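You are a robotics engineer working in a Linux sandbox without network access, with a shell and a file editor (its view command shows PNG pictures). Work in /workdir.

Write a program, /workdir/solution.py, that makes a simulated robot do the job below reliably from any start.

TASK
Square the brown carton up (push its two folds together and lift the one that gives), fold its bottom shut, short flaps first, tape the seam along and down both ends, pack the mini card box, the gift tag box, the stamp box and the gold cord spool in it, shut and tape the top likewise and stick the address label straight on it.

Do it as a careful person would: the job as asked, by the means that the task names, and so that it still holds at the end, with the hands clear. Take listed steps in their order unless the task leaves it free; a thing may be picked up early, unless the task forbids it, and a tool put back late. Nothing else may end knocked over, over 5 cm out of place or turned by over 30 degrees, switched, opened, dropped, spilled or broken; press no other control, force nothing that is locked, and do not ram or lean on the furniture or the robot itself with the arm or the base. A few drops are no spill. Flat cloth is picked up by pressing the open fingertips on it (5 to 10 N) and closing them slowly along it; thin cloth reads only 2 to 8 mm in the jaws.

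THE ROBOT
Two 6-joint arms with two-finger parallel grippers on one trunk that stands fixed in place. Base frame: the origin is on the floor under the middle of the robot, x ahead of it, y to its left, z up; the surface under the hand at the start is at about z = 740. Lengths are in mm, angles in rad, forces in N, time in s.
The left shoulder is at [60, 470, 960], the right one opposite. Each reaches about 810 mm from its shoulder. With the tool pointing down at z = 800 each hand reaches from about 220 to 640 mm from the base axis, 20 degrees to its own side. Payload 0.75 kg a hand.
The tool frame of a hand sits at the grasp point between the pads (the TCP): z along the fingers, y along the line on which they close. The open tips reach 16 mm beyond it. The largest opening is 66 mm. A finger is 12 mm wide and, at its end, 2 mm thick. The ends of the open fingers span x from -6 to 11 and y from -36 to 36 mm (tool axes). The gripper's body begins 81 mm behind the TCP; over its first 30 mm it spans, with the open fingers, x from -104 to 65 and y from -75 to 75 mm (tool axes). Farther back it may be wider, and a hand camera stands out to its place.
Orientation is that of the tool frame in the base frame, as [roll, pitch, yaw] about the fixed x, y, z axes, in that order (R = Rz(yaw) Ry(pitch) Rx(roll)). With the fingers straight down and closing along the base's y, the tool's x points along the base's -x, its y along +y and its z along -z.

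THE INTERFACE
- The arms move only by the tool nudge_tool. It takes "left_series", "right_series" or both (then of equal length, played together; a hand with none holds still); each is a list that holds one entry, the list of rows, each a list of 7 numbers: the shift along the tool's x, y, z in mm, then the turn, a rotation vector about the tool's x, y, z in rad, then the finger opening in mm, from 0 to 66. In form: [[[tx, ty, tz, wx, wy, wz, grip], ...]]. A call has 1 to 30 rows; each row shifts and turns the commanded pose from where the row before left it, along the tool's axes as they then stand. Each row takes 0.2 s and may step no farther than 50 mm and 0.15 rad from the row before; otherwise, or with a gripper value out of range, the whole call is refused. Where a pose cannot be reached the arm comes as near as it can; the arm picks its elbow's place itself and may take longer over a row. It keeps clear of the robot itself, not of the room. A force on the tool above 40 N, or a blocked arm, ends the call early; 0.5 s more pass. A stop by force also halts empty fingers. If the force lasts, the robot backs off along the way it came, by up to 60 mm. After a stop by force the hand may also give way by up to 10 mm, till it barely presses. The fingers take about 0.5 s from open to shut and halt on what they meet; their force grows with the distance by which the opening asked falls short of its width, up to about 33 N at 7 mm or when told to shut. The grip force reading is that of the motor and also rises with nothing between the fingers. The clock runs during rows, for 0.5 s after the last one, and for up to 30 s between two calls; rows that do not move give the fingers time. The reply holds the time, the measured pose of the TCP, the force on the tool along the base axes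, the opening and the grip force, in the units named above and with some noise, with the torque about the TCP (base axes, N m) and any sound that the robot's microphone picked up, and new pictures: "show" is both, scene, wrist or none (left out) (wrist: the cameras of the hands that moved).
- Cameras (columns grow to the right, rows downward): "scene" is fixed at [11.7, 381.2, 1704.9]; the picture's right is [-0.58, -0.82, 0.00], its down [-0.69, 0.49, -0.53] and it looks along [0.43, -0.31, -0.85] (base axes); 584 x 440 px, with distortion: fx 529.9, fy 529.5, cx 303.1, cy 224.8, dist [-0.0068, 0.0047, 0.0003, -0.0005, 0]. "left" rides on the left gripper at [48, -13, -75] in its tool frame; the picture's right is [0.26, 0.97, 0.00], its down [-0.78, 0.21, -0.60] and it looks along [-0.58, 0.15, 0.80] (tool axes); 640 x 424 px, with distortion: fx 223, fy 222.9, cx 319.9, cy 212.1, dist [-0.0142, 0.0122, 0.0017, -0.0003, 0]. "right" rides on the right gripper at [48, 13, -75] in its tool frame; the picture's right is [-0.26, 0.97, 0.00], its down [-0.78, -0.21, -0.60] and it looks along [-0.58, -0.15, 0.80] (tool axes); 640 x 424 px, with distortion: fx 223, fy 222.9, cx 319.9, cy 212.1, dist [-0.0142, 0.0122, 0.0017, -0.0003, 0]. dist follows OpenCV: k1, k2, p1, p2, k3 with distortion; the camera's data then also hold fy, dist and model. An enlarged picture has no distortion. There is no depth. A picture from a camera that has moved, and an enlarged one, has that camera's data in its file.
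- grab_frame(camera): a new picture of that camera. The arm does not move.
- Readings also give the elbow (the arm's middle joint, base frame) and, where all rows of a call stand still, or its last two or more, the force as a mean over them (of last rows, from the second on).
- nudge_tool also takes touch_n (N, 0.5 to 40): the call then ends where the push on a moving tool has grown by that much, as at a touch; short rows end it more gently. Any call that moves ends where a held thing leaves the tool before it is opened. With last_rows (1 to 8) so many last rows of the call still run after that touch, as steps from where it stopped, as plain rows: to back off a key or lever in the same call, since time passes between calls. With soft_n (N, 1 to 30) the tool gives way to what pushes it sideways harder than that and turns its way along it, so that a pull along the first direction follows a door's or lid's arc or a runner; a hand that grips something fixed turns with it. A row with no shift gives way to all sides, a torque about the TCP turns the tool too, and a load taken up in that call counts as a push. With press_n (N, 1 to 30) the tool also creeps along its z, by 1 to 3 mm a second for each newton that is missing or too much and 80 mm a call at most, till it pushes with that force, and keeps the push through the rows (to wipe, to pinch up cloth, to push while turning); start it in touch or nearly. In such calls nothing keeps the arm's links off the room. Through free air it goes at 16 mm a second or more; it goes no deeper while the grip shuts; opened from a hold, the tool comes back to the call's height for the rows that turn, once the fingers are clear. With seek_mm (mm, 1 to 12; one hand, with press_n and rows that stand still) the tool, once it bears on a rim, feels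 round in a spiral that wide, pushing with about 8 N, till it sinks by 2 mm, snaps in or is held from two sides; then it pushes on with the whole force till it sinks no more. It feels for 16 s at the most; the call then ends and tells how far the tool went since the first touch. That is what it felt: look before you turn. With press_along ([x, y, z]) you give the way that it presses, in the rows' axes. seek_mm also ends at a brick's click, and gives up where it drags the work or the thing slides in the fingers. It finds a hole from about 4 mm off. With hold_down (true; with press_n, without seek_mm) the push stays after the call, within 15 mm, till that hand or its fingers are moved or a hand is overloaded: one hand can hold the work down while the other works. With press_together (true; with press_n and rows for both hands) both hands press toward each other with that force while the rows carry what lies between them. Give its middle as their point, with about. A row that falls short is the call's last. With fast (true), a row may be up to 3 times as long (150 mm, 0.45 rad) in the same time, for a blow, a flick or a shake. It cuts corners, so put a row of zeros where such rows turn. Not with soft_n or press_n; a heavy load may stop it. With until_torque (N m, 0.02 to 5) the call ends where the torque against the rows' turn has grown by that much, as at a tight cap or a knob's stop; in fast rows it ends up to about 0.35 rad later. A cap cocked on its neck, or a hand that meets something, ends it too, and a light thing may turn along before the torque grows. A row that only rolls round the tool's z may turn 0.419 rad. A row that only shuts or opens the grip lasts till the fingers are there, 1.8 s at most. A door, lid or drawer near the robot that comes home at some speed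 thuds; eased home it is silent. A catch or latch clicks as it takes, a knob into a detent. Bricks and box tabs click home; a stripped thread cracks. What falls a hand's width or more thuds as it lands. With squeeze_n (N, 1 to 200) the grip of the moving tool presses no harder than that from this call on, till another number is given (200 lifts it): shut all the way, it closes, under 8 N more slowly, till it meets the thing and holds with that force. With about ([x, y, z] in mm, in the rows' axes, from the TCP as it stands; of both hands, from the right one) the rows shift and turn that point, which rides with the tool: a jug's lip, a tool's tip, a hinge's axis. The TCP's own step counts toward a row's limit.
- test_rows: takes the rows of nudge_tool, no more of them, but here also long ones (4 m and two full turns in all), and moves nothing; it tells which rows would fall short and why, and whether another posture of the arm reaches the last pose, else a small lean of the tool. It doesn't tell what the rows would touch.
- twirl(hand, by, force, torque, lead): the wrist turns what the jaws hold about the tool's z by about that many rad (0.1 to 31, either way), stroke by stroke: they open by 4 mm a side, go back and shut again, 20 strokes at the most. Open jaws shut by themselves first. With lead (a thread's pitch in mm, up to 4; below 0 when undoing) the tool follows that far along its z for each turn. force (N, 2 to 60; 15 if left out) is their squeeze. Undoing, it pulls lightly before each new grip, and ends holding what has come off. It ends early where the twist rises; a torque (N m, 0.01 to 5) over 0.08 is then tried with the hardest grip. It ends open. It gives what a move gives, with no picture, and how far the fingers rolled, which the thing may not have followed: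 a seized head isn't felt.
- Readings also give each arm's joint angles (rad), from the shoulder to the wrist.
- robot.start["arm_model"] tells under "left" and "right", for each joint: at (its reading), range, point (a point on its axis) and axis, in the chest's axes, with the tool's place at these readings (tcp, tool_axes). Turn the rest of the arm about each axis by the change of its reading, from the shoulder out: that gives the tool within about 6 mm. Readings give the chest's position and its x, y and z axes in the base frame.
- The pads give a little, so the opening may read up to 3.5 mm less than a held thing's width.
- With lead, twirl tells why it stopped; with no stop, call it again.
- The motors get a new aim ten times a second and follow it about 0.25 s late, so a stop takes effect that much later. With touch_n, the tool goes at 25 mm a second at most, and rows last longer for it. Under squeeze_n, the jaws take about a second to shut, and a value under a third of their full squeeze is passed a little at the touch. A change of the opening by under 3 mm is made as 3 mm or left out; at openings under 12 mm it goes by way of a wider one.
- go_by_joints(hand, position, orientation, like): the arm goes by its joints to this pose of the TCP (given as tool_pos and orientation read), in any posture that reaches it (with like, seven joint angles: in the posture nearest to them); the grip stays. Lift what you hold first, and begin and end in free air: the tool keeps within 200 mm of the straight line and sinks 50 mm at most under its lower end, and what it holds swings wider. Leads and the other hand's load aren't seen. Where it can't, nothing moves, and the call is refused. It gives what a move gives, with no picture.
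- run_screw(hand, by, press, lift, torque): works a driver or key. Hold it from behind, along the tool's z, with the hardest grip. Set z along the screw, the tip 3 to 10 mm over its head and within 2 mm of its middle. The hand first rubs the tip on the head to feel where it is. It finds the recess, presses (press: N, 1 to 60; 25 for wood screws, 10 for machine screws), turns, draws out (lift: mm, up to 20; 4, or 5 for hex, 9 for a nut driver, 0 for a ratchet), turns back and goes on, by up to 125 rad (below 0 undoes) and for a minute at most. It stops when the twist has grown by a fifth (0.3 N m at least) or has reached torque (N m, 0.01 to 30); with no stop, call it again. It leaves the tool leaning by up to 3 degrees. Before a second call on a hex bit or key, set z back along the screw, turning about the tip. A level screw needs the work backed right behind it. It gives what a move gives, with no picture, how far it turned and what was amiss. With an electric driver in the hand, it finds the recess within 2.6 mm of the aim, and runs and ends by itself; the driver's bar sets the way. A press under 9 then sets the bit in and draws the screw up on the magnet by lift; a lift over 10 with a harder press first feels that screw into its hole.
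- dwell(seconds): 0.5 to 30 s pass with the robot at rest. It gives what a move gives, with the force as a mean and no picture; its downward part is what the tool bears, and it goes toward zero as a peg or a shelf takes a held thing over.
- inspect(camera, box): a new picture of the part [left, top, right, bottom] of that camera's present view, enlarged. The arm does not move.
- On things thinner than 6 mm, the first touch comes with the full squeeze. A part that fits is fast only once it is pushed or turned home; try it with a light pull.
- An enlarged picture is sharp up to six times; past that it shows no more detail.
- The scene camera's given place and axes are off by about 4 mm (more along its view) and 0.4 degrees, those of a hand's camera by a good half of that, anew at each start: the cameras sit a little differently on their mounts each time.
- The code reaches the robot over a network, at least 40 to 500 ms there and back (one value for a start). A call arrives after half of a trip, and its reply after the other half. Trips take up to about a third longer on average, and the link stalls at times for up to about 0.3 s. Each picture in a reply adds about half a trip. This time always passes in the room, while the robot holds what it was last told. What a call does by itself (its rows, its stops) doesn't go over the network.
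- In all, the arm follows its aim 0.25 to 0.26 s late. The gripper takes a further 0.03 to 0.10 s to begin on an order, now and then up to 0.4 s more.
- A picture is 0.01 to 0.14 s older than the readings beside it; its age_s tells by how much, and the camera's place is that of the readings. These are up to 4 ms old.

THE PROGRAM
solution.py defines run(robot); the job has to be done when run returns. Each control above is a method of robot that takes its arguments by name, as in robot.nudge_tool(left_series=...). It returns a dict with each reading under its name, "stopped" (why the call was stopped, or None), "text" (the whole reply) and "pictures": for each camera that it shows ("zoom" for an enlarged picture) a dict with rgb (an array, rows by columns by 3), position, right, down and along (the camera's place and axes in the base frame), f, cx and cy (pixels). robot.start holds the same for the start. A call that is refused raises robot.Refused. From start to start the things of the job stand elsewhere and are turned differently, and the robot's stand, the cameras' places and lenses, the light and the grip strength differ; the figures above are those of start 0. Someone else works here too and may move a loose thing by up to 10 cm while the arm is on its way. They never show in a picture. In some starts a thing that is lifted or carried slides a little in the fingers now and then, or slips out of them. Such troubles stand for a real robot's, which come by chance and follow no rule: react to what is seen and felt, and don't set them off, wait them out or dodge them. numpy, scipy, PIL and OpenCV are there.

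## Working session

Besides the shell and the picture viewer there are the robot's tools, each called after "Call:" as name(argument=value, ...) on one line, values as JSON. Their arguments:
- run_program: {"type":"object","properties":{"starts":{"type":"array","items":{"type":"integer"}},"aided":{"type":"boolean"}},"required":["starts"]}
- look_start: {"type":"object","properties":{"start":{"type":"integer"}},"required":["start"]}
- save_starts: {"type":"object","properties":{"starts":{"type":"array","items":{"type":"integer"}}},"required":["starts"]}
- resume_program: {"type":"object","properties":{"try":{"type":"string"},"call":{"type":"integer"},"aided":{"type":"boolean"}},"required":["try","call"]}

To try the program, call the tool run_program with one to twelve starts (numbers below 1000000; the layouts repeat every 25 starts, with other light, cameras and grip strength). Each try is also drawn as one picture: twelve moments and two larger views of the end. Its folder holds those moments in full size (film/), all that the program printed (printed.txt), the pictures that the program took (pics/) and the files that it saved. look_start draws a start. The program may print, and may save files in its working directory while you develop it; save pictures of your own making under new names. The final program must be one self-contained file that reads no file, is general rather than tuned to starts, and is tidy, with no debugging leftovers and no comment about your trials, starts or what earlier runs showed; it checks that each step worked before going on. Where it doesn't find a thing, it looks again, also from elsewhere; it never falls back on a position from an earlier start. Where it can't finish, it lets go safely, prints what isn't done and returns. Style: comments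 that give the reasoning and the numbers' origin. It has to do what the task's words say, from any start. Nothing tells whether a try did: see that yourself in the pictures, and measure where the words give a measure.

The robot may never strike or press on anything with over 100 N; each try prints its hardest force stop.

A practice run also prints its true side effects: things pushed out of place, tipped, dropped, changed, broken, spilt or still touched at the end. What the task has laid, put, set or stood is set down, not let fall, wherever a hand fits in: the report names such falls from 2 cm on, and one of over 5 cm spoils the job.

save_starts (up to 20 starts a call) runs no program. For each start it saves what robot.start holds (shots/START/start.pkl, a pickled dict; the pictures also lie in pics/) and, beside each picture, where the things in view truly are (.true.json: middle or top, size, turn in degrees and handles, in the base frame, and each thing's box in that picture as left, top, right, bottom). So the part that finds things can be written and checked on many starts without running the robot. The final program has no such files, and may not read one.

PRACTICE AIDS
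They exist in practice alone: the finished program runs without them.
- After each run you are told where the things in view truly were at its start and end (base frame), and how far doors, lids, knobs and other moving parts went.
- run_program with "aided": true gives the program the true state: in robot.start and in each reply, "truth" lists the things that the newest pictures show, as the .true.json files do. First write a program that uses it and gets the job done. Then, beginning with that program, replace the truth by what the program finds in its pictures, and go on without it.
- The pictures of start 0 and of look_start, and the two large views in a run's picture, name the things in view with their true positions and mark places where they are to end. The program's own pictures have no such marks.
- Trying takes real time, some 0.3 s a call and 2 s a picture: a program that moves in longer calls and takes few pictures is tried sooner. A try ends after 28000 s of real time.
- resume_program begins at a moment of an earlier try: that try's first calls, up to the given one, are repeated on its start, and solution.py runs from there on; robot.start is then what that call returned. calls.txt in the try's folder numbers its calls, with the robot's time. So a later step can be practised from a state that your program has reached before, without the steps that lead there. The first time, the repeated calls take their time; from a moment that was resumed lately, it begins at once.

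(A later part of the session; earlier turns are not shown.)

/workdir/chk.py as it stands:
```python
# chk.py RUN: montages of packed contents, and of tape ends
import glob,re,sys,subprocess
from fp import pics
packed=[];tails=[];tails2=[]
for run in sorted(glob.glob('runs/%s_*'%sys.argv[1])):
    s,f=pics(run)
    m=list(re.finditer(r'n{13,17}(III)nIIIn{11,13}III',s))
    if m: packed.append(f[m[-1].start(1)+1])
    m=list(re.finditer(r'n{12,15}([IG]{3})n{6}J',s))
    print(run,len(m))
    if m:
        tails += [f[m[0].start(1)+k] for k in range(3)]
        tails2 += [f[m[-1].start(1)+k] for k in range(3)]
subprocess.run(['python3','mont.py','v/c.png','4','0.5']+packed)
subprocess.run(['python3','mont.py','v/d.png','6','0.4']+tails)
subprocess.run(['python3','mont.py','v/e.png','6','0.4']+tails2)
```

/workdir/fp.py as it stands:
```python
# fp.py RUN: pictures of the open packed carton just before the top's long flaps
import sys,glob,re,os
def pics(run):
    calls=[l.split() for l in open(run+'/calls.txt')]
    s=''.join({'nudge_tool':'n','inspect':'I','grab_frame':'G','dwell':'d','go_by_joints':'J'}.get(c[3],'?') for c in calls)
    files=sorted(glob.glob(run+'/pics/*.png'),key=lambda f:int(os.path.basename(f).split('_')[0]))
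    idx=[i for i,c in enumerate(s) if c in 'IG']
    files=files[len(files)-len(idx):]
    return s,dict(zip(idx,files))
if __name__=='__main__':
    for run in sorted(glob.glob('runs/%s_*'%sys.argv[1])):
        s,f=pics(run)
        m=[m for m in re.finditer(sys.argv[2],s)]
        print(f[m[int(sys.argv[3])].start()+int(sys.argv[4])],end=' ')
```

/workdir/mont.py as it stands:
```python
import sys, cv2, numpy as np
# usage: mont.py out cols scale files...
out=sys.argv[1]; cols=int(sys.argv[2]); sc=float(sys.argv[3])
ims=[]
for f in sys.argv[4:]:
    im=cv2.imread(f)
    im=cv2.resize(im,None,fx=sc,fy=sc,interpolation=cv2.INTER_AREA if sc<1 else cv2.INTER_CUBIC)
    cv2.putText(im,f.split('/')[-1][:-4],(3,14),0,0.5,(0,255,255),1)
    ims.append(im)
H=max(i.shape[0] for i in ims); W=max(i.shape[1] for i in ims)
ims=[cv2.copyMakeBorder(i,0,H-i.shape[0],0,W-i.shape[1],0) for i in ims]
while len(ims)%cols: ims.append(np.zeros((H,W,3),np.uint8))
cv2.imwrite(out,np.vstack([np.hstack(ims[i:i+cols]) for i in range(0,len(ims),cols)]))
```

```bash
cd /workdir; python3 mont.py v/b.png 4 0.5 $(for r in runs/128_*; do ls $r/pics/*.png | sort -V | tail -2 | head -1; done); python3 mont.py v/a.png 4 0.55 $(ls runs/128_start354/pics/*.png | sort -V | tail -16); python3 chk.py 128 >/dev/null; grep -n "def \|^class " solution.py | sed -n '/class Packing/,$p'
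```

```text
2308:class Packing(Folding):
2313:    def grasp(self, arm, name, take, grip, way, squeeze):
2327:    def feel(self):
2331:    def carry(self, balls):
2334:    def forget_held(self):
2341:    def put_back(self):
2356:    def plan_gun(self, G, grips):
2361:        def raising(choice, shares=(0.33, 0.65)):
2373:    def homeward(self):
2383:    def bend_wrist(self, flipped):
2392:    def drag_gun(self):
2402:        def dragging(choice):
2422:    def take_gun(self):
2447:    def see_held_gun(self, taped):
2453:        def slipped(x):
2470:    def seam_frame(self):
2475:    def gun_aim(self, along, up, elevation, push_along=0.0, push_up=0.0):
2486:    def tape(self):
2497:        def go(*stops, speed=40):
2500:        def measure(*stops, taped=False):
2504:        def aim(*stops):
2508:        def lay(*stops, speed=40, fresh=False):
2557:    def seal(self):
2567:    def return_gun(self):
2574:    def check_tape(self):
2592:    def right_spool(self):
2600:        def righting(choice):
2616:    def plan_pack(self, name, carton):
2623:        def carrying(choice):
2638:    def make_packing_room(self, name):
2643:        def standing(place):
2651:    def pack(self, name):
2694:    def take_label(self):
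2700:        def taking(pitch, slant, side):
2727:    def dab(self, arm, poses):
2734:    def label_error(self):
2739:        def hanging(x):
2759:    def lay_label(self):
2784:    def see_label(self):
2792:    def press_label(self):
2814:class Job(Packing):
2817:    def back_off(self):
2834:    def recover(self, keep=None):
2844:    def next_step(self):
2873:    def undone(self):
2883:    def attempt(self, action, *arguments):
2892:    def work(self):
2907:def run(robot):
```

View /workdir/v/b.png

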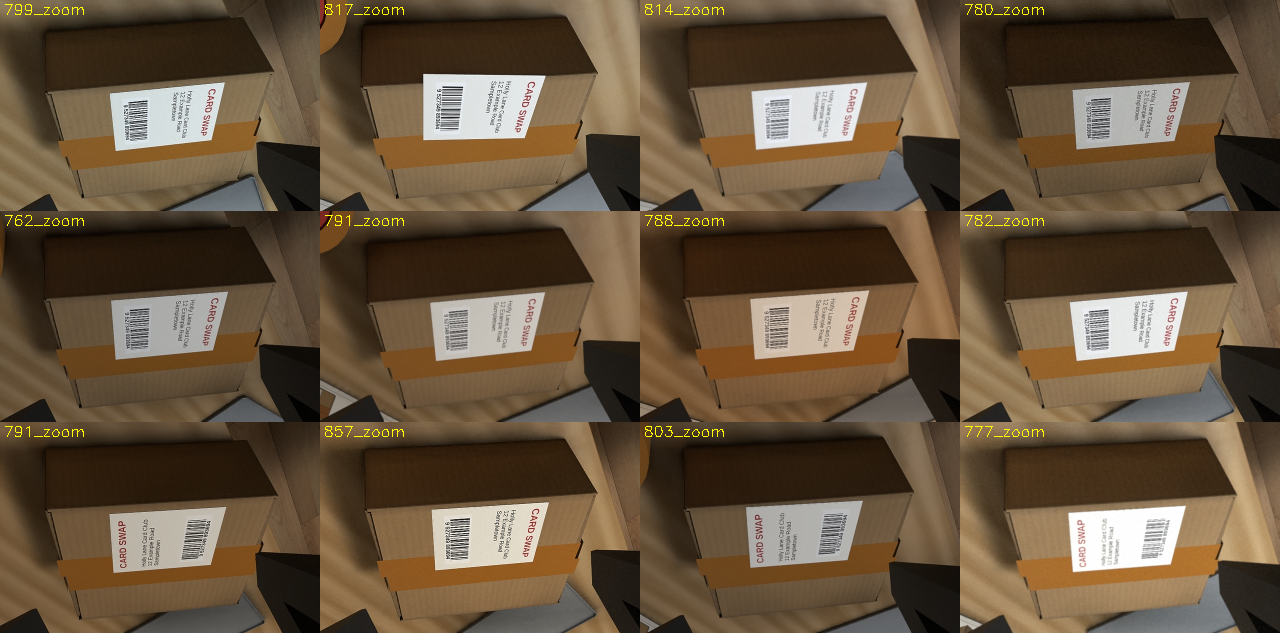

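View /workdir/v/a.png

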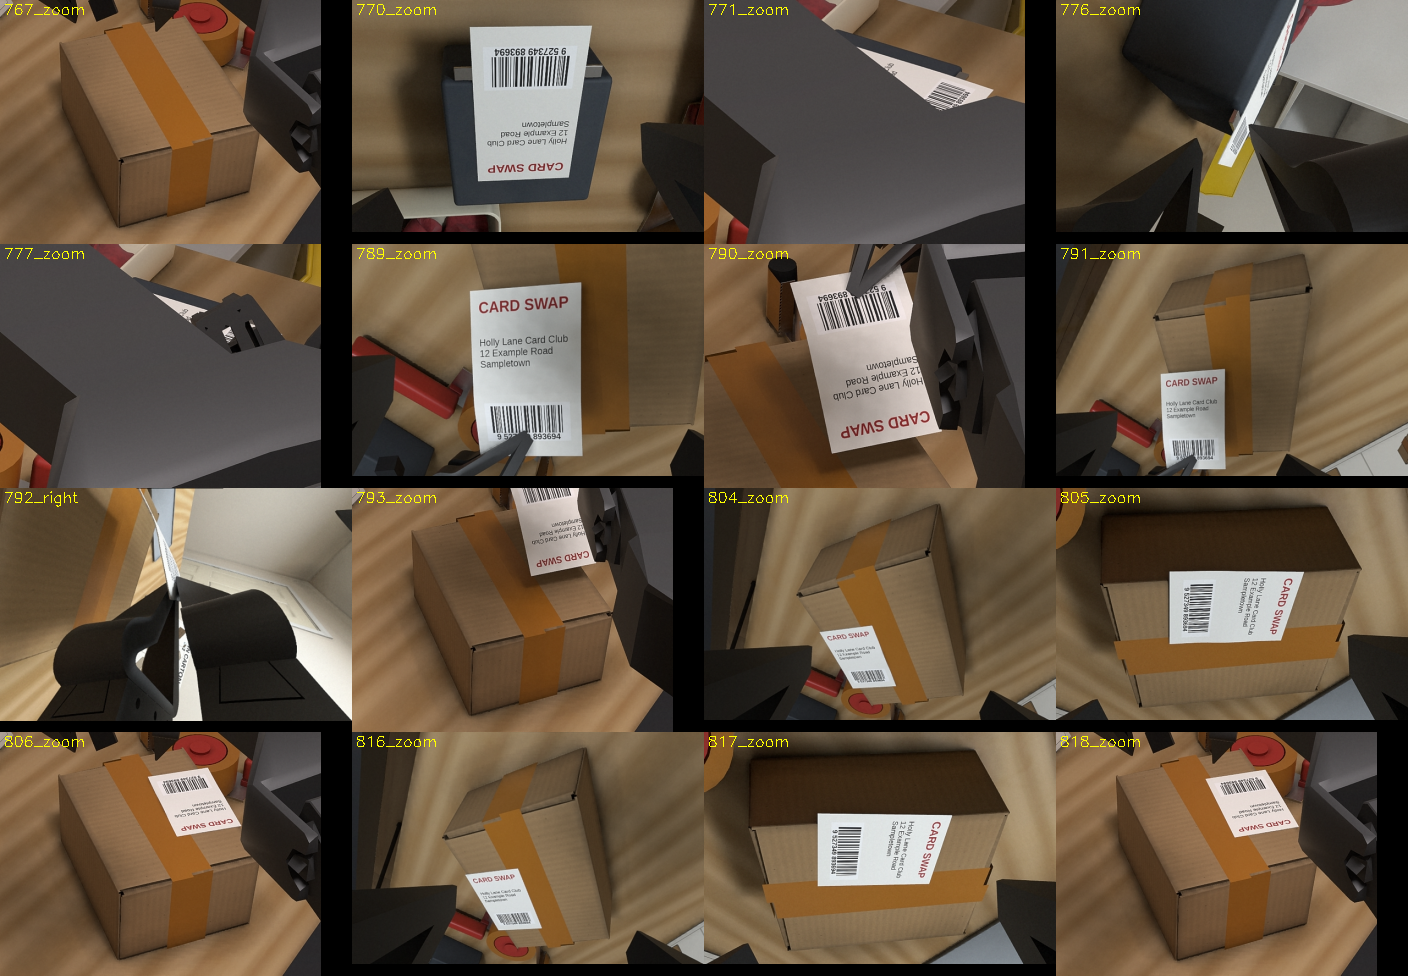

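```bash
cd /workdir && sed -n 2690,2910p solution.py; sed -n 1085,1101p solution.py; sed -n 1149,1155p solution.py; sed -n 1560,1590p solution.py
```

```text
            print("The %s was let go inside the carton, but is not seen in its corner." % name)

    # -- Label --------------------------------------------------------------

    def take_label(self):
        """Pinch the label by the end that sticks out of the feeder, and peel it off upward."""
        self.locate("right", ["label feeder"])
        rig, right, S, label = self.rig, self.rig.right, self.seam_frame(), self.places["label feeder"]
        way = [label @ pose(d) for d in ([0, 0, 0], [12, 0, 50], [15, 0, 140])]

        def taking(pitch, slant, side):
            # Where the feeder stands near the robot, the fingers come at a wide slant, over the label's side edge.
            before = [-25, -slant / 4, 0] if abs(slant) < 50 else [-2, -54 * np.sign(slant), 0]
            return [pinching(F, pitch, slant, side) for F in [label @ pose(before)] + way]

        options = [((pitch / 35) ** 2 + lay / 30 + abs(slant - 45) / 40, (pitch, lay, sense * slant, side))
                   for pitch in (15, 22, 30, 38, 46) for lay in (30, 38, 46) for slant in (15, 30, 45, 52, 60, 66, 72)
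                   for sense in (1, -1) for side in (1, -1)]
        choice = self.pick("right", options, lambda c: taking(c[0], *c[2:]) + laying(S, *c[1:]), self.scene(),
                           "take the label", 12.0, steady=False)
        pitch, self.label_plan = choice[0], choice[1:]
        right.grip = 12 + 2 * PINCH[0] * np.sin(pitch * DEG)
        before, take, *lifted = taking(pitch, *choice[2:])
        self.travel(right=shifted(before, 45 * Z))
        self.move(right=before, speed=60, rest=1)
        rig.settle("right")
        seen = self.unmoved("label feeder", self.sights(("right", "scene"), self.corners("label feeder"), 25))
        # Each of the two looks errs by some 4 mm, so the hand goes by their mean.
        self.move(right=shifted(take, (seen[:3, 3] - label[:3, 3]) / 2), speed=30, rest=1)
        rig.fingers(right=0, squeeze=15, rows=6)
        self.grip = pinching(HERE, 0, *choice[2:])
        self.held = Held(right, "label", [T @ inv(self.grip) for T in [take] + lifted], 12)
        # The robot may take the jerk of peeling for a slip and stop; label_error looks whether the label is still held.
        if not rig.move(right=lifted, speed=50, rest=1):
            self.move(right=lifted[-1], speed=50, rest=1)
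        self.carry(np.array([[x, y, -x / 4, 12, 8] for x in (60, 105) for y in (-30, 30)]))

    def dab(self, arm, poses):
        """Wiping would drag the carton along, so the fingertips press spot after spot."""
        path = []
        for T in poses:
            path += [shifted(T, 7 * Z), arm.pressing(T, -6 * Z), arm.pressing(T, -8 * Z), shifted(T, 7 * Z)]
        self.move(speed=70, **{arm.name: path})

    def label_error(self):
        """The shift and turn along the table that make up for how the label is seen to hang in the hand."""
        right = self.rig.right
        F, droop = right.aim @ inv(self.grip) @ pose(PINCH), DROOP * np.cos(self.label_plan[0] * DEG)

        def hanging(x):
            return hanging_label(F @ moved(HERE, x), droop + x[6] * DEG)

        edges, wanted = hanging(np.zeros(7))
        corners, spread = box_corners(edges), np.array([6, 6, 2, 2, 2, 5, 6])
        # Edge on, it cannot be measured, so the left hand looks first from where it sees most of its face or its back.
        places, fits = [(120, 50, 330), (115, 12, 270), (95, 12, 330)], []
        for place in sorted(places, key=lambda place: -abs(skyward(*place[:2]) @ wanted[:3, 2])):
            self.look_from(left=self.vantage("left", corners.mean(0), *place))
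            sights = self.sights(("left", "scene"), corners, 25)
            fits += [fit(sights, lambda x: hanging(x)[0], wider * spread, [], 10.0) for wider in (1, 2, 3)]
            x, _, share = max(fits, key=lambda found: found[2])
            if share > 0.85:        # hanging free, it shows nearly all of its edge
                break
        if share < SURE:
            self.forget_held()
            raise Trouble("the label is not in the hand")
        end = hanging(x)[1]
        return pose(wanted[:3, 3], rz(heading(wanted[:3, 1]) - heading(end[:3, 1]))) @ pose(-end[:3, 3])

    def lay_label(self):
        """Lay the label on, free end first; the left hand presses that end down while the right one lets go."""
        rig, left, right, S = self.rig, self.rig.left, self.rig.right, self.seam_frame()
        L, poses = label_place(S, self.label_plan[1]), laying(S, *self.label_plan)
        self.travel(right=shifted(poses[0], 20 * Z))
        self.move(right=poses[0], speed=50, rest=2)
        rig.settle("right")
        error = self.label_error()
        self.confirm()
        over, *down = [error @ T for T in poses]
        self.move(right=[over] + down, speed=25, rest=1)
        spots = [(104, 0), (104, 24), (104, -24), (80, 0)]
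        self.label_laid = True
        self.forget_held()
        R = self.pick("left", stances(-Z, 40), lambda R: dabbing(L, R, spots),
                      self.scene(without=["carton"], other=("right", None)), "press the label")
        *first, hold = dabbing(L, R, spots)
        left.grip = 0
        self.travel(left=shifted(first[0], 40 * Z))
        self.dab(left, first)
        self.move(left=[shifted(hold, 7 * Z), left.pressing(hold, -7 * Z)], speed=70, rest=1)
        rig.fingers(right=8)
        self.move(right=[shifted(down[-1], L[:3, :3] @ d) for d in ([-25, 0, 2], [-45, 0, 15])], speed=30, rest=1)
        self.move(right=right.aim @ pose(-40 * Z), left=shifted(hold, 60 * Z))

    def see_label(self):
        """The label's frame on the carton."""
        sights, S = self.see_carton(), self.seam_frame()
        L = find(sights, THINGS["label"], label_place(S, 1), [], 80)
        if L is None:
            raise Trouble("the label is not on the carton")
        return pose([*L[:2, 3], S[2, 3]], rz(heading(L[:3, 0])))

    def press_label(self):
        """Press the label on in four rows of spots, two at a time."""
        L, spots = self.see_label(), [(x, 0) for x in np.linspace(107, 7, 8)]
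        options = [((lean / 30) ** 2, axes(-Z, y=side * L[:3, 1]) @ ry(lean * DEG))
                   for lean in range(-40, 41, 10) for side in (1, -1)]
        scene = self.scene(without=["carton"])
        plans = [(*choose(arm, options, lambda R: dabbing(L, R, spots[::7]), scene, 56.0), arm)
                 for arm in self.rig.arms.values()]
        _, R, arm = min(plans, key=lambda plan: plan[0])
        if R is None:
            raise Trouble("the hands have no room to press the label on")
        arm.grip = 18
        self.travel(**{arm.name: shifted(dabbing(L, R, spots)[0], 30 * Z)})
        self.dab(arm, dabbing(L, R, spots))
        self.rig.fingers(**{arm.name: 56})
        self.dab(arm, dabbing(L, R, spots[::-1]))
        self.move(**{arm.name: shifted(arm.aim, 40 * Z)})
        askew = wrap(2 * (heading(self.see_label()[:3, 0]) - heading(self.carton.T[:3, 0]))) / 2
        print("The carton is packed, taped and labelled; the label is %.1f degrees off the seam." % abs(askew / DEG))
        self.done = True


class Job(Packing):
    """The order of the steps, and what to do when one goes wrong."""

    def back_off(self):
        """Take the load off the hands, let go of the carton and draw back from it."""
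        rig, scene = self.rig, self.scene()
        if self.held and self.held.name != "label" and self.held.arm.width < EMPTY:
            self.forget_held()
        for arm in rig.arms.values():
            if not (self.held and self.held.arm is arm):
                arm.grip = min(OPEN, arm.width + 14)
        rig.move(speed=60, rest=3, **{h: arm.now for h, arm in rig.arms.items()})
        for h, arm in reversed(rig.arms.items()):
            T, away, up = arm.aim, -70 * arm.aim[:3, 2], 40 * Z
            if arm.load:
                away, up = 25 * unit(((T @ inv(self.grip))[:3, 3] - self.carton.T[:3, 3]) * [1, 1, 0]), 90 * Z
            elif scene.distance(T[:3, 3]) > 90:
                continue
            rig.move(speed=80, **{h: [within_reach(arm, T, shift) for shift in (away, away + up)]})

    def recover(self, keep=None):
        """After trouble: get clear, see how the carton stands now, and put back what a hand holds, except `keep`."""
        self.back_off()
        if self.last_seen:
            self.seek_carton()
            if self.held and self.held.name != keep:
                self.put_back()
            self.bend_wrist(False)
            self.see_carton()

    def next_step(self):
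        """What the carton, as last seen, needs next: a method and its arguments."""
        if self.last_seen is None:
            return self.survey,
        if self.fresh_tape:
            return self.check_tape if self.gun_home is None or self.gun_tries == TRIES else self.return_gun,
        if self.carton.T[2, 2] < -0.7 and not any(self.carton.taped):
            self.carton = self.carton.upended()     # both ends of the open tube are alike
        carton = self.carton
        folds, upright, (shut, bottom_shut) = carton.folds[0] / DEG, carton.T[2, 2], carton.taped
        if shut:
            return self.press_label if self.label_laid else self.lay_label if self.held else self.take_label,
        if upright < -0.7 and bottom_shut:
            return self.roll,
        if upright < 0.7:
            return self.stand_up if bottom_shut or carton.skew > 78 * DEG else self.square_up,
        if folds[[1, 3]].min() > 35:
            return self.seal,
        # Long flaps wedge on short ones that stand 5 degrees above level; the one over the goods is held down instead.
        short = [(h, wanted > 45) for h, wanted in (("right", 86), ("left", 45 if bottom_shut else 86))
                 if folds[self.facing(0)[h]] < wanted]
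        if not short or folds[[1, 3]].max() > 35:
            return self.crease_long,
        if folds[[1, 3]].max() > -12:
            return self.flare,
        if bottom_shut and self.goods:
            return self.pack, self.goods[0]
        return self.fold_short, *short[0]

    def undone(self):
        taped = self.last_seen.taped if self.last_seen else (False, False)
        parts = [("square the carton up", self.last_seen and abs(self.last_seen.skew / DEG - 90) < 12),
                 ("fold and tape the bottom", taped[1]),
                 *(("pack the " + name, name not in self.goods) for name in GOODS),
                 ("shut and tape the top", taped[0]),
                 ("put the tape gun back", self.gun_home is None),
                 ("stick the label on", self.done)]
        return [what for what, done in parts if not done]

    def attempt(self, action, *arguments):
        """Tells whether the action ran through. A ValueError comes from a fit to pictures that show next to nothing."""
        try:
            action(*arguments)
        except (Trouble, ValueError) as trouble:
            print("Trouble: %s." % trouble)
            return False
        return True

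    def work(self):
        """Every step ends with a look, and the next is chosen by what was seen; so a failed step is taken again."""
        tries = Counter()
        while not self.done:
            step = self.next_step()
            stage = step, self.last_seen and self.last_seen.taped
            tries[stage] += 1
            recoveries = (self.attempt(self.recover, "label") for _ in range(3))
            if tries[stage] > TRIES or not (self.attempt(*step) or any(recoveries)):
                self.attempt(self.recover)
                break
        if self.undone():
            print("Not done: %s." % ", ".join(self.undone()))


def run(robot):
    Job(robot).work()


def hanging_label(F, droop):
    """The edges of the label that is pinched in the frame F, bent like a beam under its own weight, and the frame of
    its free end."""
    edges, length, half = [], (LABEL[0] - PINCH[0]) / 4, LABEL[1] / 2
    for bend in np.diff(1 - (1 - np.array([0, 1, 3, 5, 7]) / 8) ** 3):
        F = F @ pose(R=ry(bend * droop)) @ pose(length * X)
        edges += [box(F, [-length, y, 0], [0, y, 0.2]) for y in (-half, half)]
    return edges + [box(F, [0, -half, 0], [0, half, 0.2])], F


# A thing in its own frame: the solids whose edges show, points on it by their colour, the boxes to keep clear of,
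# the frame's height above the table, and the turns (degrees) that are tried in a search for it.
Thing = namedtuple("Thing", "solids patches bulk height turns")
ASKEW, ANY_WAY = range(-42, 43, 7), range(0, 180, 10)

def label_model():
    """The label as it lies on the shut carton."""
    sheet = box(HERE, [0, -LABEL[1] / 2, 0], [LABEL[0], LABEL[1] / 2, 0.3])
    paper = grid(np.linspace(6, LABEL[0] - 6, 6), (-33, -11, 11, 33), 0)
    return Thing([sheet], {"white": paper}, [], 2 * (WALL_HALF[1] + BOARD), ANY_WAY)




def pinching(frame, pitch, slant, side):
    """Tool pose for the label in this frame: the pads dip toward its free end and come in at a slant (degrees)."""
    return frame @ turn_about(PINCH, pitch * DEG * Y) @ tip_pose(PINCH, axes(level(slant * DEG), y=side * Z))


def label_place(S, slant):
    """The label's frame in the middle of the right long flap, so turned that the hand comes from the right."""
    return S @ pose([0, -FLAP / 2, 0], rz(np.pi * (slant < 0))) @ pose(-LABEL[0] / 2 * X)


def laying(S, pitch, slant, side):
    """Tool poses that bring the label's free end down and then go round it. They end 16 mm up, with the label curving
    down to the flap in an arc, and 4 mm of slack."""
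    p, free = pitch * DEG, LABEL[0] - PINCH[0]
    flat = free - 16 * (p - np.sin(p)) / (1 - np.cos(p)) - 4
    arc = np.linspace([free, p + 0.75 * DROOP * np.cos(p)], [np.hypot(flat, 16), np.arctan2(16, flat)], 4)
    return [pinching(label_place(S, slant) @ pose([free - r * np.cos(a), 0, r * np.sin(a) + up]), pitch, slant, side)
            for (r, a), up in zip([arc[0], *arc], (30, 0, 0, 0, 0))]


def dabbing(L, R, spots):
    """Tool poses with the fingertips on these spots of the label in the frame L."""
    return [tip_pose(at(L, [*spot, 0]), R) for spot in spots]


# What a hand holds: the arm, the thing's name, its frames on the way up from its place, and the jaws' opening there.
Held = namedtuple("Held", "arm name way opening")
```

```bash
cd /workdir && cat src/x_main.py; cat b.sh; tail -50 runs/128_start354/calls.txt | awk '{printf "%s:%s:%s ", $1,$2,substr($4,1,4)}'; echo; sed -n 1213,1380p solution.py
```

```text
RESUME = []
STOP = None
def run(robot):
    instrument()
    job = restore_any(robot, RESUME) if RESUME else Job(Spy(robot))
    try: job.work()
    except Stop: pass
python3 build.py a_geom.py b_kin.py c_rig.py d_cal.py e_plan.py f_things.py g_see.py h_job.py x_dev.py x_truth.py x_exp.py x_main.py
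python3 undef.py
711:1495.8:nudg 712:1497.3:nudg 713:1497.7:insp 714:1498.3:insp 715:1506.1:nudg 716:1507.6:nudg 717:1509.5:nudg 718:1511.0:nudg 719:1511.4:insp 720:1512.0:insp 721:1515.5:nudg 722:1518.9:nudg 723:1523.0:nudg 724:1531.3:nudg 725:1534.8:nudg 726:1536.5:nudg 727:1538.0:nudg 728:1539.5:nudg 729:1541.0:nudg 730:1542.9:nudg 731:1544.4:nudg 732:1544.8:insp 733:1545.5:insp 734:1546.2:insp 735:1546.8:grab 736:1547.6:insp 737:1553.6:nudg 738:1556.2:nudg 739:1561.3:nudg 740:1563.4:nudg 741:1565.3:nudg 742:1568.2:nudg 743:1569.7:nudg 744:1573.2:nudg 745:1575.1:nudg 746:1575.5:insp 747:1576.1:insp 748:1576.7:insp 749:1580.9:nudg 750:1587.8:nudg 751:1590.9:nudg 752:1592.8:nudg 753:1599.7:nudg 754:1602.4:nudg 755:1603.7:nudg 756:1607.0:nudg 757:1608.5:nudg 758:1608.9:insp 759:1609.6:insp 760:1610.3:insp 
class Sight:
    """A view made ready for fitting: how far each pixel is from an edge of each direction, and what the arms hide."""

    def __init__(self, view, arms):
        self.view = view
        self.apart = np.vstack([cv2.distanceTransform(np.uint8(~e), cv2.DIST_L2, cv2.DIST_MASK_PRECISE)
                                for e in find_edges(view.rgb)]) ** 2
        self.depth = np.full(view.rgb.shape[:2], 1e4, np.float32)
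        balls = np.vstack([arm_cover(arm) for arm in arms])
        balls[:, :3] = at(inv(view.T), balls[:, :3])
        for x, y, z, radius in balls[np.argsort(-balls[:, 2])]:
            if z > radius + 10:
                spot = view.f * np.array([x, y]) / z + view.centre
                cv2.circle(self.depth, tuple(map(int, spot)), int(view.f * (1.15 * radius + 2) / z), z, -1)
        self.depth[:4] = self.depth[-4:] = self.depth[:, :4] = self.depth[:, -4:] = 0
        self.tone = np.log(cv2.GaussianBlur(view.rgb, (0, 0), 1.0).astype(np.float32) + 8)
        self.wood = np.median(np.r_[self.tone[self.coloured(self.tone, "brown"), 1], np.log(130)])

    def coloured(self, tone, colour):
        red, blue = tone[..., 0] - tone[..., 1], tone[..., 2] - tone[..., 1]
        a, b, c, d = COLOURS[colour]
        like = (red > a) & (red < b) & (blue > c) & (blue < d)
        return like & ((tone[..., 1] > self.wood - 0.1) == (colour == "white")) if colour in ("white", "dark") else like

    def tones(self, P):
        return sample(self.tone, self.view.project(P))

    def shows(self, P):
        """Whether points are in the picture and not behind an arm."""
        return sample(self.depth, self.view.project(P)) > np.abs((P - self.view.eye) @ self.view.T[:3, 2])

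    def normals(self, P, along):
        step = self.view.project(P + along) - self.view.project(P)
        angle = np.arctan2(step[:, 0], -step[:, 1])
        return np.c_[np.cos(angle), np.sin(angle)], np.round(angle / np.pi * TURNS) % TURNS

    def misses(self, P, normal, turn):
        """How far (mm) the points are from the nearest edge of their direction: across their own edge, and in all."""
        view = self.view
        uv = np.clip(view.project(P), 2, view.size - 3)
        uv[..., 1] += turn * view.size[1]
        before, behind = sample(self.apart, uv - normal), sample(self.apart, uv + normal)
        scale = np.maximum((P - view.eye) @ view.T[:3, 2], 1) / view.f
        return (before - behind) / 4 * scale, np.sqrt(np.maximum((before + behind) / 2 - 1.5, 0)) * scale


def solid_edges(half, eye, step):
    """Points on the edges of a box, or on the rims and the outline of a cylinder, and their directions."""
    def spaced(reach):
        count = int(2 * reach / step + 0.5)
        return (np.arange(count) + 0.5) * 2 * reach / max(count, 1) - reach

    if len(half) == 3:
        rows = [(np.roll([s, a * half[k - 2], b * half[k - 1]], k), np.eye(3)[k])
                for k in range(3) for a in (-1, 1) for b in (-1, 1) for s in spaced(half[k])]
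    else:
        radius, height = half
        grazing = np.arccos(min(1.0, radius / np.hypot(*eye[:2])))
        rows = [(radius * level(a) + z * Z, level(a + np.pi / 2))
                for a in spaced(np.pi * radius) / radius for z in (-height, height)]
        rows += [(radius * level(heading(eye) + a) + z * Z, Z) for a in (-grazing, grazing) for z in spaced(height)]
    return np.reshape(rows, (-1, 2, 3)).transpose(1, 0, 2)


def unhidden(P, eye, solids):
    """Whether the eye sees the points past the solids; these count as 0.4 mm smaller, lest they hide their edges."""
    free = np.ones(len(P), bool)
    for T, half in solids:
        p, half = at(inv(T), P), np.maximum(half - 0.4, 0.02)
        d = at(inv(T), eye) - p + 1e-6
        flat = slice(0 if len(half) == 3 else -1, None)
        middle, reach = -p[:, flat] / d[:, flat], half[flat] / np.abs(d[:, flat])
        enter, leave = (middle - reach).max(1), (middle + reach).min(1)
        if len(half) == 2:
            square = (d[:, :2] ** 2).sum(1)
            middle = -(p[:, :2] * d[:, :2]).sum(1) / square
            reach = np.sqrt(np.maximum(middle ** 2 - ((p[:, :2] ** 2).sum(1) - half[0] ** 2) / square, 0))
            enter, leave = np.maximum(enter, middle - reach), np.minimum(leave, middle + reach)
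        free &= np.maximum(enter, 0) >= np.minimum(leave, 1)
    return free


class Outline:
    """The edges of some solids that one sight shows past the solids in `screens`."""

    def __init__(self, sight, solids, screens, step):
        eye = sight.view.eye
        pieces = [solid_edges(half, at(inv(T), eye), step) for T, half in solids]
        self.sight, self.owner = sight, np.repeat(np.arange(len(solids)), [piece.shape[1] for piece in pieces])
        self.local, along = np.concatenate(pieces, 1)
        P = self.points(solids)
        along = np.einsum("nij,nj->ni", np.array([T[:3, :3] for T, _ in solids])[self.owner], along)
        seen = unhidden(P, eye, screens) & ((P - eye) @ sight.view.T[:3, 2] > 20)
        # Where one board goes on from another, no edge shows.
        seen &= sum((np.abs(at(inv(T), P)) < half + 0.5).all(1) for T, half in screens if half[0] == BOARD / 2) < 2
        self.owner, self.local, self.P = self.owner[seen], self.local[seen], P[seen]
        self.normal, self.turn = sight.normals(self.P, along[seen])

    def points(self, solids):
        frames = np.array([T for T, _ in solids])[self.owner]
        return np.einsum("nij,nj->ni", frames[:, :3, :3], self.local) + frames[:, :3, 3]

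    def across(self):
        """The directions in which the points have to move by 1 mm to cross their edges by 1 mm in the picture."""
        view = self.sight.view
        slant = ((view.project(self.P) - view.centre) * self.normal).sum(1) / view.f
        return np.c_[self.normal, -slant] @ view.T[:3, :3].T

    def hits(self, P=None, within=1.5):
        """For each point, whether it is in view, and how well (0 to 1) it lies on an edge."""
        P = self.P if P is None else P
        shown = self.sight.shows(P)
        return shown, shown * np.exp(-0.5 * (self.sight.misses(P, self.normal, self.turn)[1] / within) ** 2)

    def score(self, P=None, within=1.5):
        """Points on edges, less what chance would give."""
        shown, hit = self.hits(P, within)
        return (hit - (0.17 + 0.04 * within) * shown).sum(-1)


def fit(sights, shape, spread, others, step=6.0, tries=400):
    """The numbers x, each about as large as its spread, for which the solids shape(x) best match the sights.

    Random tries are scored, and the best of them are drawn onto the nearest edges with ever less tolerance. With
    several sights, each may also be shifted by some 2 mm, which is what the calibration leaves. Returns x, the score,
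    and the share of the visible edges that were found, which tends to 0.4 where few are in view.
    """
    count, dice = len(spread), np.random.default_rng(0)
    spread = np.r_[spread, np.full(3 * len(sights), 2.0 if len(sights) > 1 else 0.01)]
    x = np.zeros(len(spread))       # in units of the spread
    for tolerances in ((10, 7, 5, 3.5, 2.5, 2), (4, 2.5, 1.8, 1.5, 1.5)):
        solids = shape((x * spread)[:count])
        nudged = [shape((x * spread)[:count] + 0.01 * change) for change in np.diag(spread[:count])]
        outlines, slopes = [Outline(sight, solids, solids + others, step) for sight in sights], []
        for k, outline in enumerate(outlines):
            slope = np.zeros((len(x),) + outline.P.shape)
            slope[:count] = [(outline.points(some) - outline.P) / 0.01 for some in nudged]
            slope[count + 3 * k:count + 3 * k + 3] = spread[-1] * np.eye(3)[:, None]
            slopes.append(slope)
        base = np.r_[x[:count], 0 * x[count:]]

        def varied(xs):
            return [(o, o.P + np.tensordot(xs - base, slope, 1)) for o, slope in zip(outlines, slopes)]

        def best(xs, number, within):
            return xs[np.argsort(0.5 * (xs ** 2).sum(1) - sum(o.score(P, within) for o, P in varied(xs)))[:number]]

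        xs = x[None]
        if tries:
            tried = np.pad(dice.normal(size=(tries, count)), ((0, 0), (0, len(x) - count)))
            xs = np.vstack([x, best(tried, 15, 5.0)])
        J = np.vstack([np.einsum("kni,ni->nk", slope, outline.across()) for outline, slope in zip(outlines, slopes)])
        for tolerance in tolerances:
            misses = [(*o.sight.misses(P, o.normal, o.turn), o.sight.shows(P)) for o, P in varied(xs)]
            across, apart, shown = np.concatenate(misses, -1)
            weighted = J.T * (shown / (1 + (apart / tolerance) ** 2) ** 2 / tolerance ** 2)[:, None]
            xs = xs + np.linalg.solve(weighted @ J + np.eye(len(x)),
                                      weighted @ across[..., None] - xs[..., None])[..., 0]
        x, tries = best(xs, 1, 1.5)[0], 0
    shown, hit = np.concatenate([o.hits(P) for o, P in varied(x)], 1)
    return (x * spread)[:count], sum(o.score(P) for o, P in varied(x)), (hit.sum() + 4) / (shown.sum() + 10)


def moved(T, x):
    """The frame shifted by x[:3] and turned by x[3:6] (degrees), along and about the base's axes."""
    return pose(T[:3, 3] + x[:3], rot(np.asarray(x[3:6]) * DEG) @ T[:3, :3])
```

```bash
cd /workdir && grep -n "NOTE" src/h_job.py | tail -12; sed -n 1,80p src/x_dev.py; sh b.sh; grep -h "degrees off the seam" runs/1[0-2]*/printed.txt | awk '{print $(NF-4)}' | sort -n | uniq -c | awk '{printf "%s x%s, ", $2,$1}'
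```

```text
408:        NOTE("under", at(inv(C), at(rig.right.now, [0, -choice[3] * OPEN / 2, TIP])) - floor[1] * Z, rig.right.force)
431:            NOTE("lift off", down, *[u[1:] for u in up])
615:        NOTE("plan", walls, cost, *(choices or {}).items())
707:        NOTE("short", hand, held, cost, more, choice)
800:        NOTE("shut", at(inv(S) @ left.now, TIP * Z), share)
816:            NOTE("grasp", name, np.round((inv(arm.aim) @ arm.now)[:3, 3]), np.round(arm.force))
958:        NOTE("held gun", share, np.round(x, 1))
1013:                NOTE("lay", stop[:2], np.round(roller))
1137:        NOTE("pick pack the", name, "left", cost, choice, np.round(carton.T[:2, 3]))
1253:            NOTE("held label", share, np.round(x, 1), unit(self.rig.camera("left")[:3, 3] - F[:3, 3]) @ wanted[:3, 2])
1293:        NOTE("label at", at(inv(S) @ L, LABEL[0] / 2 * X), wrap(2 * heading((inv(S) @ L)[:3, 0])) / 2 / DEG)
1393:            NOTE(traceback.format_exc() if isinstance(trouble, ValueError) else [f.name for f in traceback.extract_tb(trouble.__traceback__) if f.name != "g"][1:])

import re, pickle, os, sys, json, traceback, time as _time
np.set_printoptions(linewidth=200, suppress=True, precision=2)
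_dbg = []
def DEBUG(d): _dbg.append(d)
class Spy:
    """Counts calls and keeps the newest truth."""
    def __init__(self, robot, n=0):
        self._r, self.n, self.start, self.Refused, self.truth, self.log = robot, n, robot.start, robot.Refused, {}, []
        self.since = {}; self._take(robot.start)
    def _take(self, r):
        self.last = r
        if 'time_s' in r: self.t = r['time_s']
        if r.get('pictures'):
            self.fresh = {t['name']: t for t in r.get('truth') or []}
            self.truth.update(self.fresh); self.since.update(self.fresh)
        else: self.since = {}
    def __getattr__(self, name):
        f = getattr(self._r, name)
        def g(**kw):
            r = f(**kw); self.n += 1; self._take(r)
            extra = [l for l in r['text'].split('\n') if not re.fullmatch(r'stops so far: \d+, the hardest at \d+ N', l) and not l.startswith(('left_', 'right_', 'time_s', 'chest', 'left joints', 'right joints'))]
            if name == 'nudge_tool' and extra: print('   [call %d] %s' % (self.n, ' | '.join(extra)[:300]))
            return r
        return g
def dump(obj):
    if isinstance(obj, (Rig, Arm, Chain, View)) or type(obj).__name__ in ('Job', 'Carton', 'Gun'):
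        return ('#obj', type(obj).__name__, {k: dump(v) for k, v in obj.__dict__.items() if k not in ('robot', 'left', 'right') and not callable(v)})
    if type(obj).__name__ == 'Held': return ('#held', obj.arm.name) + tuple(obj[1:])
    if isinstance(obj, dict): return {k: dump(v) for k, v in obj.items()}
    if isinstance(obj, (list, tuple)): return type(obj)(dump(v) for v in obj)
    return obj
def undump(d):
    if isinstance(d, tuple) and len(d) == 3 and isinstance(d[0], str) and d[0] == '#obj':
        o = object.__new__(globals()[d[1]]); o.__dict__.update(undump(d[2]))
        if d[1] == 'Job' and getattr(o, 'held', None): o.held = Held(o.rig.arms[o.held[1]], *o.held[2:])
        if d[1] == 'Carton': o.__dict__.setdefault('taped', (False, bool(o.folds[1, 1] > 1)))
        if d[1] == 'Job': o.__dict__.setdefault('strips', [0, 0]); o.__dict__.setdefault('gun_home', None); o.__dict__.setdefault('fresh_tape', False); o.__dict__.setdefault('gun_tries', 0); o.__dict__.setdefault('gun_first', o.gun_home if o.gun_home is not None else o.places.get('tape gun'))
        if d[1] == 'Rig': o.left, o.right = o.arms['left'], o.arms['right']
        return o
    if isinstance(d, dict): return {k: undump(v) for k, v in d.items()}
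    if isinstance(d, (list, tuple)): return type(d)(undump(v) for v in d)
    return d

def checkpoint(job, name):
    """Save the state so that a later run can resume here."""
    n = job.rig.robot.n
    pickle.dump(dump(dict(job=job, n=n, truth=job.rig.robot.truth)), open('ck_%s.pkl' % name, 'wb'))
    print('== checkpoint %s at call %d, t=%.1f' % (name, n, job.rig.robot.t))
def restore_any(robot, options):
    def miss(o):
        run, name = o; d = undump(pickle.load(open('/workdir/runs/%s/%s.pkl' % (run, ('ck_%03d' if os.path.exists('/workdir/runs/%s/ck_%03d.pkl' % (run, name)) else 'see_%03d') % name), 'rb')))
        return sum(np.abs(a.read_q - a.chain.angles(robot.start[h + '_joint angles'])).sum() for h, a in d['job'].rig.arms.items())
    return restore(robot, *min(options, key=miss))
def restore(robot, run, name):
    d = undump(pickle.load(open('/workdir/runs/%s/%s.pkl' % (run, ('ck_%03d' if os.path.exists('/workdir/runs/%s/ck_%03d.pkl' % (run, name)) else 'see_%03d') % name), 'rb'))); d.setdefault('n', name)
    job = d['job']; job.rig.robot = Spy(robot, d['n']); job.rig.robot.truth = d['truth'] | job.rig.robot.truth
    for h, a in job.rig.arms.items():
        was = a.read_q; a.read(robot.start)
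        if np.abs(was - a.read_q).max() > 0.01: print('!! resume mismatch', h, was, a.read_q)
    return job
def keep(name, obj): pickle.dump(dump(obj), open(name + '.pkl', 'wb'))
def tell(rig, label='', look=True):
    """Print the carton's true state."""
    if look: rig.look('scene')
    T = rig.robot.fresh; s = label + ' [%d]' % rig.robot.n
    if 'brown carton' in T: c = T['brown carton']; s += ' C %s yaw %s tilt %s' % (c['centre'], c['yaw'], c['tilt'])
    if 'brown carton inside' in T: s += ' in %s' % T['brown carton inside']['top']
    for n, t in sorted(T.items()):
        if 'now' in t and abs(t['now']) > 0.5 and n not in ('brown carton back wall',): s += ' %s=%d' % (''.join(w[0] if w not in ('back',) else 'K' for w in n.split()[2:]), t['now'])
    for h, a in rig.arms.items(): s += ' |%s d%s F%s w%.0f' % (h[0], np.round(a.now[:3, 3] - a.aim[:3, 3]), np.round(a.force), a.width)
    print(s)
def gun_truth(rig):
    t = rig.robot.fresh.get('red tape gun'); return t and {k: t[k] for k in ('centre', 'yaw', 'tilt', 'handles') if k in t}

import builtins
def print(*a, **k):
    if os.path.basename(sys.argv[0]).startswith('robot_link') or 'robot_link' in str(sys.modules.get('__main__')):
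        with open('log.txt', 'a') as f: builtins.print(*a, **k, file=f)
        if not str(a[0] if a else '').startswith(('Trouble', 'Not done', 'The ')): return
names checked
0 x10, 0.0 x7, 0.1 x14, 0.2 x12, 0.3 x15, 0.4 x11, 0.5 x17, 0.6 x9, 0.7 x7, 0.8 x8, 0.9 x5, 1 x6, 1.2 x1, 1.3 x2, 1.5 x2, 1.8 x1, 4.2 x1, 6.9 x1, 
```

Call:
run_program(starts=[354], aided=true)

```text
start 354: the program ran to its end; ended at 1554 s after 726 calls; force stops 0; side effects: none; picture: runs/129_start354/film.png
truly, at the start (base frame, mm): brown carton middle [364.0, 157.0, 742.0], turned -82.0 degrees; mini card box middle [487.0, 445.0, 761.0], turned -79.0 degrees; brown carton inside top [320.0, 151.0, 823.0], turned -82.0 degrees; gift tag box middle [398.0, 426.0, 758.0], turned -84.0 degrees; stamp box middle [304.0, 460.0, 759.0], turned -77.0 degrees; gold cord spool middle [319.0, 366.0, 761.0], turned 99.0 degrees; address label middle [357.0, -382.0, 815.0], turned -90.0 degrees; brown carton back bottom flap middle [295.0, -14.0, 751.0], turned to 0.0 degrees (shut 90.0, open 0.0); brown carton front bottom flap middle [273.0, 145.0, 742.0], turned to 0.0 degrees (shut 90.0, open 0.0); brown carton back wall middle [386.0, -1.0, 751.0], turned to 178.0 degrees (shut 90.0, open 0.0); brown carton left bottom flap middle [273.0, 175.0, 748.0], turned to 0.0 degrees (shut 90.0, open 0.0); brown carton left wall middle [360.0, 187.0, 748.0], turned to 2.0 degrees (shut 90.0, open 0.0); brown carton back top flap middle [476.0, 11.0, 751.0], turned to 0.0 degrees (shut 90.0, open 0.0); brown carton front top flap middle [454.0, 169.0, 742.0], turned to 0.0 degrees (shut 90.0, open 0.0); brown carton left top flap middle [446.0, 199.0, 748.0], turned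 to 0.0 degrees (shut 90.0, open 0.0); red tape gun middle [411.0, -179.0, 769.0], turned 3.0 degrees
truly, at the end (base frame, mm): brown carton middle [471.0, 107.0, 792.0], turned -38.0 degrees; address label middle [400.0, 8.0, 845.0], turned 53.0 degrees; brown carton left top flap middle [368.0, 85.0, 839.0], turned to 89.9 degrees (shut 90.0, open 0.0); brown carton back top flap middle [401.0, 6.0, 843.0], turned to 90.2 degrees (shut 90.0, open 0.0); brown carton front top flap middle [446.0, 74.0, 843.0], turned to 90.2 degrees (shut 90.0, open 0.0); brown carton left wall middle [335.0, 108.0, 792.0], turned to 87.7 degrees (shut 90.0, open 0.0); brown carton right top flap middle [479.0, -5.0, 839.0], turned to 90.3 degrees (shut 90.0, open 0.0); brown carton back wall middle [376.0, -27.0, 792.0], turned to 92.3 degrees (shut 90.0, open 0.0); red tape gun middle [427.0, -178.0, 769.0], turned 8.0 degrees; brown carton right wall middle [512.0, -28.0, 792.0], turned to 87.7 degrees (shut 90.0, open 0.0); brown carton left bottom flap middle [368.0, 85.0, 745.0], turned to 89.7 degrees (shut 90.0, open 0.0); label feeder middle [383.0, -382.0, 777.0], turned -90.0 degrees; goods tray middle [398.0, 431.0, 745.0], turned -81.0 degrees
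truly, parts that move: brown carton back bottom flap turns from 90 (shut) to 0 (open) degrees: 0 at the start, -42.6 to 90.4 on the way, 90 at the end; brown carton front bottom flap turns from 90 (shut) to 0 (open) degrees: 0 at the start, -49.1 to 90.4 on the way, 90 at the end; brown carton back wall turns from 90 (shut) to 0 (open) degrees: 178 at the start, 45 to 178 on the way, 92.3 at the end; brown carton left bottom flap turns from 90 (shut) to 0 (open) degrees: 0 at the start, 0 to 152.1 on the way, 89.7 at the end; brown carton left wall turns from 90 (shut) to 0 (open) degrees: 2 at the start, 2 to 135 on the way, 87.7 at the end; brown carton back top flap turns from 90 (shut) to 0 (open) degrees: 0 at the start, -48.2 to 90.3 on the way, 90.2 at the end; brown carton front top flap turns from 90 (shut) to 0 (open) degrees: 0 at the start, -43.1 to 90.3 on the way, 90.2 at the end; brown carton left top flap turns from 90 (shut) to 0 (open) degrees: 0 at the start, 0 to 109.7 on the way, 89.9 at the end
The carton is packed, taped and labelled; the label is 0.6 degrees off the seam.
```

```bash
cd /workdir && cp src_126/solution_126.py solution.py; grep -n -A14 "take_label" runs/129_start354/log.txt | tail -32 | cut -c1-220; grep -l " 6.9 degrees" runs/1*/printed.txt; ls runs/128_start354/pics | sort -V | tail -34 | tr '\n' ' '; ls runs/129_start354 | tail -30 | tr '\n' ' '; grep -h "held label" runs/1[12]*/log.txt | cut -c1-110 | tail -45
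```

```text
321:== 673 take_label 
322-   pick look right 0.16 (-165,62,0)
323-located [677] label [304 -381] 0 e[4 1 0]
324-   pick take the label right 3.76 (38,30,-52,1)
325-       #8 short 1 ball[ 13 -17 -34] at[424 -66 857] strain 0.0[ 35 40 98 108 52 -73]
326-   unmoved label feeder 0.66 [ 7.  0. -1.] 0.66
327-== 686 lay_label 
328-   pick look left 0.04 (120,50,0)
329-   held label 0.84 [-3.2  2.7  4.2 -0.6 -2.6 -0.1  1.4] 0.97
330-   pick look left 0.16 (115,12,0)
331-   held label 0.96 [-3.2  3.4  1.   0.4 -3.9 -0.4  2.2] 0.73
332-   unmoved carton 0.79 [-1.  1.  0.] 0.35
333-   pick press the label left 0.28 z[ 0.  0. -1.] y[ 0.75 -0.66  0.  ]
334-== 709 press_label 
335-   pick look left 0.11 (112,46,0)
runs/105_start226/printed.txt
766_zoom.json 766_zoom.png 767_zoom.json 767_zoom.png 770_zoom.json 770_zoom.png 771_zoom.json 771_zoom.png 776_zoom.json 776_zoom.png 777_zoom.json 777_zoom.png 789_zoom.json 789_zoom.png 790_zoom.json 790_zoom.png 791_zoom.json 791_zoom.png 792_right.json 792_right.png 793_zoom.json 793_zoom.png 804_zoom.json 804_zoom.png 805_zoom.json 805_zoom.png 806_zoom.json 806_zoom.png 816_zoom.json 816_zoom.png 817_zoom.json 817_zoom.png 818_zoom.json 818_zoom.png see_491.pkl see_498.pkl see_502.pkl see_520.pkl see_524.pkl see_539.pkl see_543.pkl see_554.pkl see_558.pkl see_568.pkl see_577.pkl see_581.pkl see_585.pkl see_593.pkl see_597.pkl see_609.pkl see_613.pkl see_624.pkl see_635.pkl see_645.pkl see_661.pkl see_673.pkl see_677.pkl see_683.pkl see_695.pkl see_699.pkl see_702.pkl see_714.pkl see_726.pkl solution.py    held label 0.97 [-2.   0.5  2.1 -0.  -4.7  0.7  2.9] -0.46
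   held label 0.97 [ 5.3  0.8  2.7  0.5 -4.  -0.   2. ] 0.97
   held label 0.97 [ 1.6  1.2  0.3 -0.  -4.6  0.4  2.4] 0.97
   held label 0.95 [-3.3 -2.9  1.7  0.2 -0.6  0.2 -1.2] 0.94
   held label 0.97 [ 1.6 -1.1  0.9  0.1 -3.3  0.1  1.5] -0.57
   held label 0.97 [-0.9 -2.8 -0.6 -0.1 -5.5 -0.1  4.1] -0.47
   held label 0.97 [-0.2 -2.4  1.9 -0.6 -4.4 -1.   2. ] -0.65
   held label 0.97 [ 4.2 -0.9 -1.  -0.6 -2.9 -0.2  0.9] -0.65
   held label 0.97 [ 1.7 -0.5  3.6 -0.4 -3.2  0.3  2. ] -0.46
   held label 0.96 [-5.6  0.5  2.2  0.2 -3.9  0.3  2.4] 0.97
   held label 0.97 [ 3.4  2.1  1.7  0.6 -2.2  0.1  0.5] 0.97
   held label 0.95 [-0.5 -4.   2.2  0.3 -1.8  0.5  1.1] 0.97
   held label 0.97 [-2.1  0.7 -0.4  0.2 -4.1 -0.1  3.1] 0.97
   held label 0.96 [-1.1  2.1  1.7  0.1 -3.2  0.2  1.5] 0.96
   held label 0.96 [-2.5  0.6  2.6  0.6 -2.2  0.4 -0.2] 0.97
   held label 0.97 [-1.8 -0.4  2.5  0.3 -4.3  0.   2.4] 0.97
   held label 0.95 [ 0.3  5.1 -0.1  0.3 -3.3  0.8  1.4] -0.56
   held label 0.97 [-0.4 -4.   2.  -0.7 -4.7 -0.6  3. ] -0.57
   held label 0.97 [-3.4  1.2 -0.8 -0.1 -5.3 -1.7  4.5] 0.97
   held label 0.97 [-0.4 -3.1  3.5  0.7 -4.6  0.7  3.4] 0.96
   held label 0.97 [-2.3  0.4  0.2  0.1 -4.1 -0.6  2.5] -0.47
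   held label 0.97 [ 3.4  0.4  2.6 -0.5 -4.2 -0.   2.4] 0.97
   held label 0.96 [ 0.1 -0.   1.5  0.2 -1.6 -0.6 -0.4] -0.56
   held label 0.97 [-1.7  0.6  0.3 -0.2 -3.2  0.2  1.4] -0.56
   held label 0.97 [-1.3  3.2  0.6  0.4 -4.1  0.   2.1] 0.96
   held label 0.97 [-0.9  2.6  1.1  0.5 -4.7 -0.3  3.1] 0.97
   held label 0.95 [-4.9 -1.5  1.6  0.7 -1.2 -0.1 -1. ] 0.94
   held label 0.96 [-2.   2.1  2.3  0.7 -1.2 -0.2 -0.7] 0.94
   held label 0.97 [-0.1  3.5  1.6  0.1 -2.5 -0.9  0.4] 0.96
   held label 0.97 [-2.8  1.5  0.7 -0.  -3.5  0.1  1.4] -0.56
   held label 0.97 [ 3.2 -1.6  3.4  0.5 -4.3 -1.4  2.7] 0.97
   held label 0.97 [-1.8 -2.2  2.6 -0.  -2.9  0.   1.1] 0.97
   held label 0.93 [-0.7  4.3  1.1 -0.8 -2.7 -0.1  1.2] -0.56
   held label 0.96 [-2.   0.1  0.1 -0.  -4.9 -0.9  3.6] -0.56
   held label 0.97 [ 3.7 -1.8  1.8 -0.2 -4.   0.   2.3] -0.57
   held label 0.97 [ 1.2  3.3  1.8 -0.2 -3.4 -0.   0.4] -0.65
   held label 0.96 [ 2.5 -1.6  2.  -0.1 -1.3 -0.2 -0.9] -0.46
   held label 0.97 [-4.1  0.9  2.6  0.5 -3.3 -0.3  1.5] 0.97
   held label 0.97 [-4.2 -0.5  0.9  0.1 -3.3  0.1  1.4] -0.57
   held label 0.97 [ 0.4 -2.9 -0.1 -0.5 -4.7 -0.5  3.1] -0.57
   held label 0.95 [-0.2 -0.8  0.2  0.4 -0.4 -0.2 -1.5] 0.94
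   held label 0.97 [ 0.4 -2.2  3.2 -0.4 -2.3  0.6  0.8] 0.97
   held label 0.92 [ 0.3 -4.5  0.9 -0.5 -3.3  1.7  3.5] -0.65
   held label 0.84 [-3.2  2.7  4.2 -0.6 -2.6 -0.1  1.4] 0.97
   held label 0.96 [-3.2  3.4  1.   0.4 -3.9 -0.4  2.2] 0.73
```

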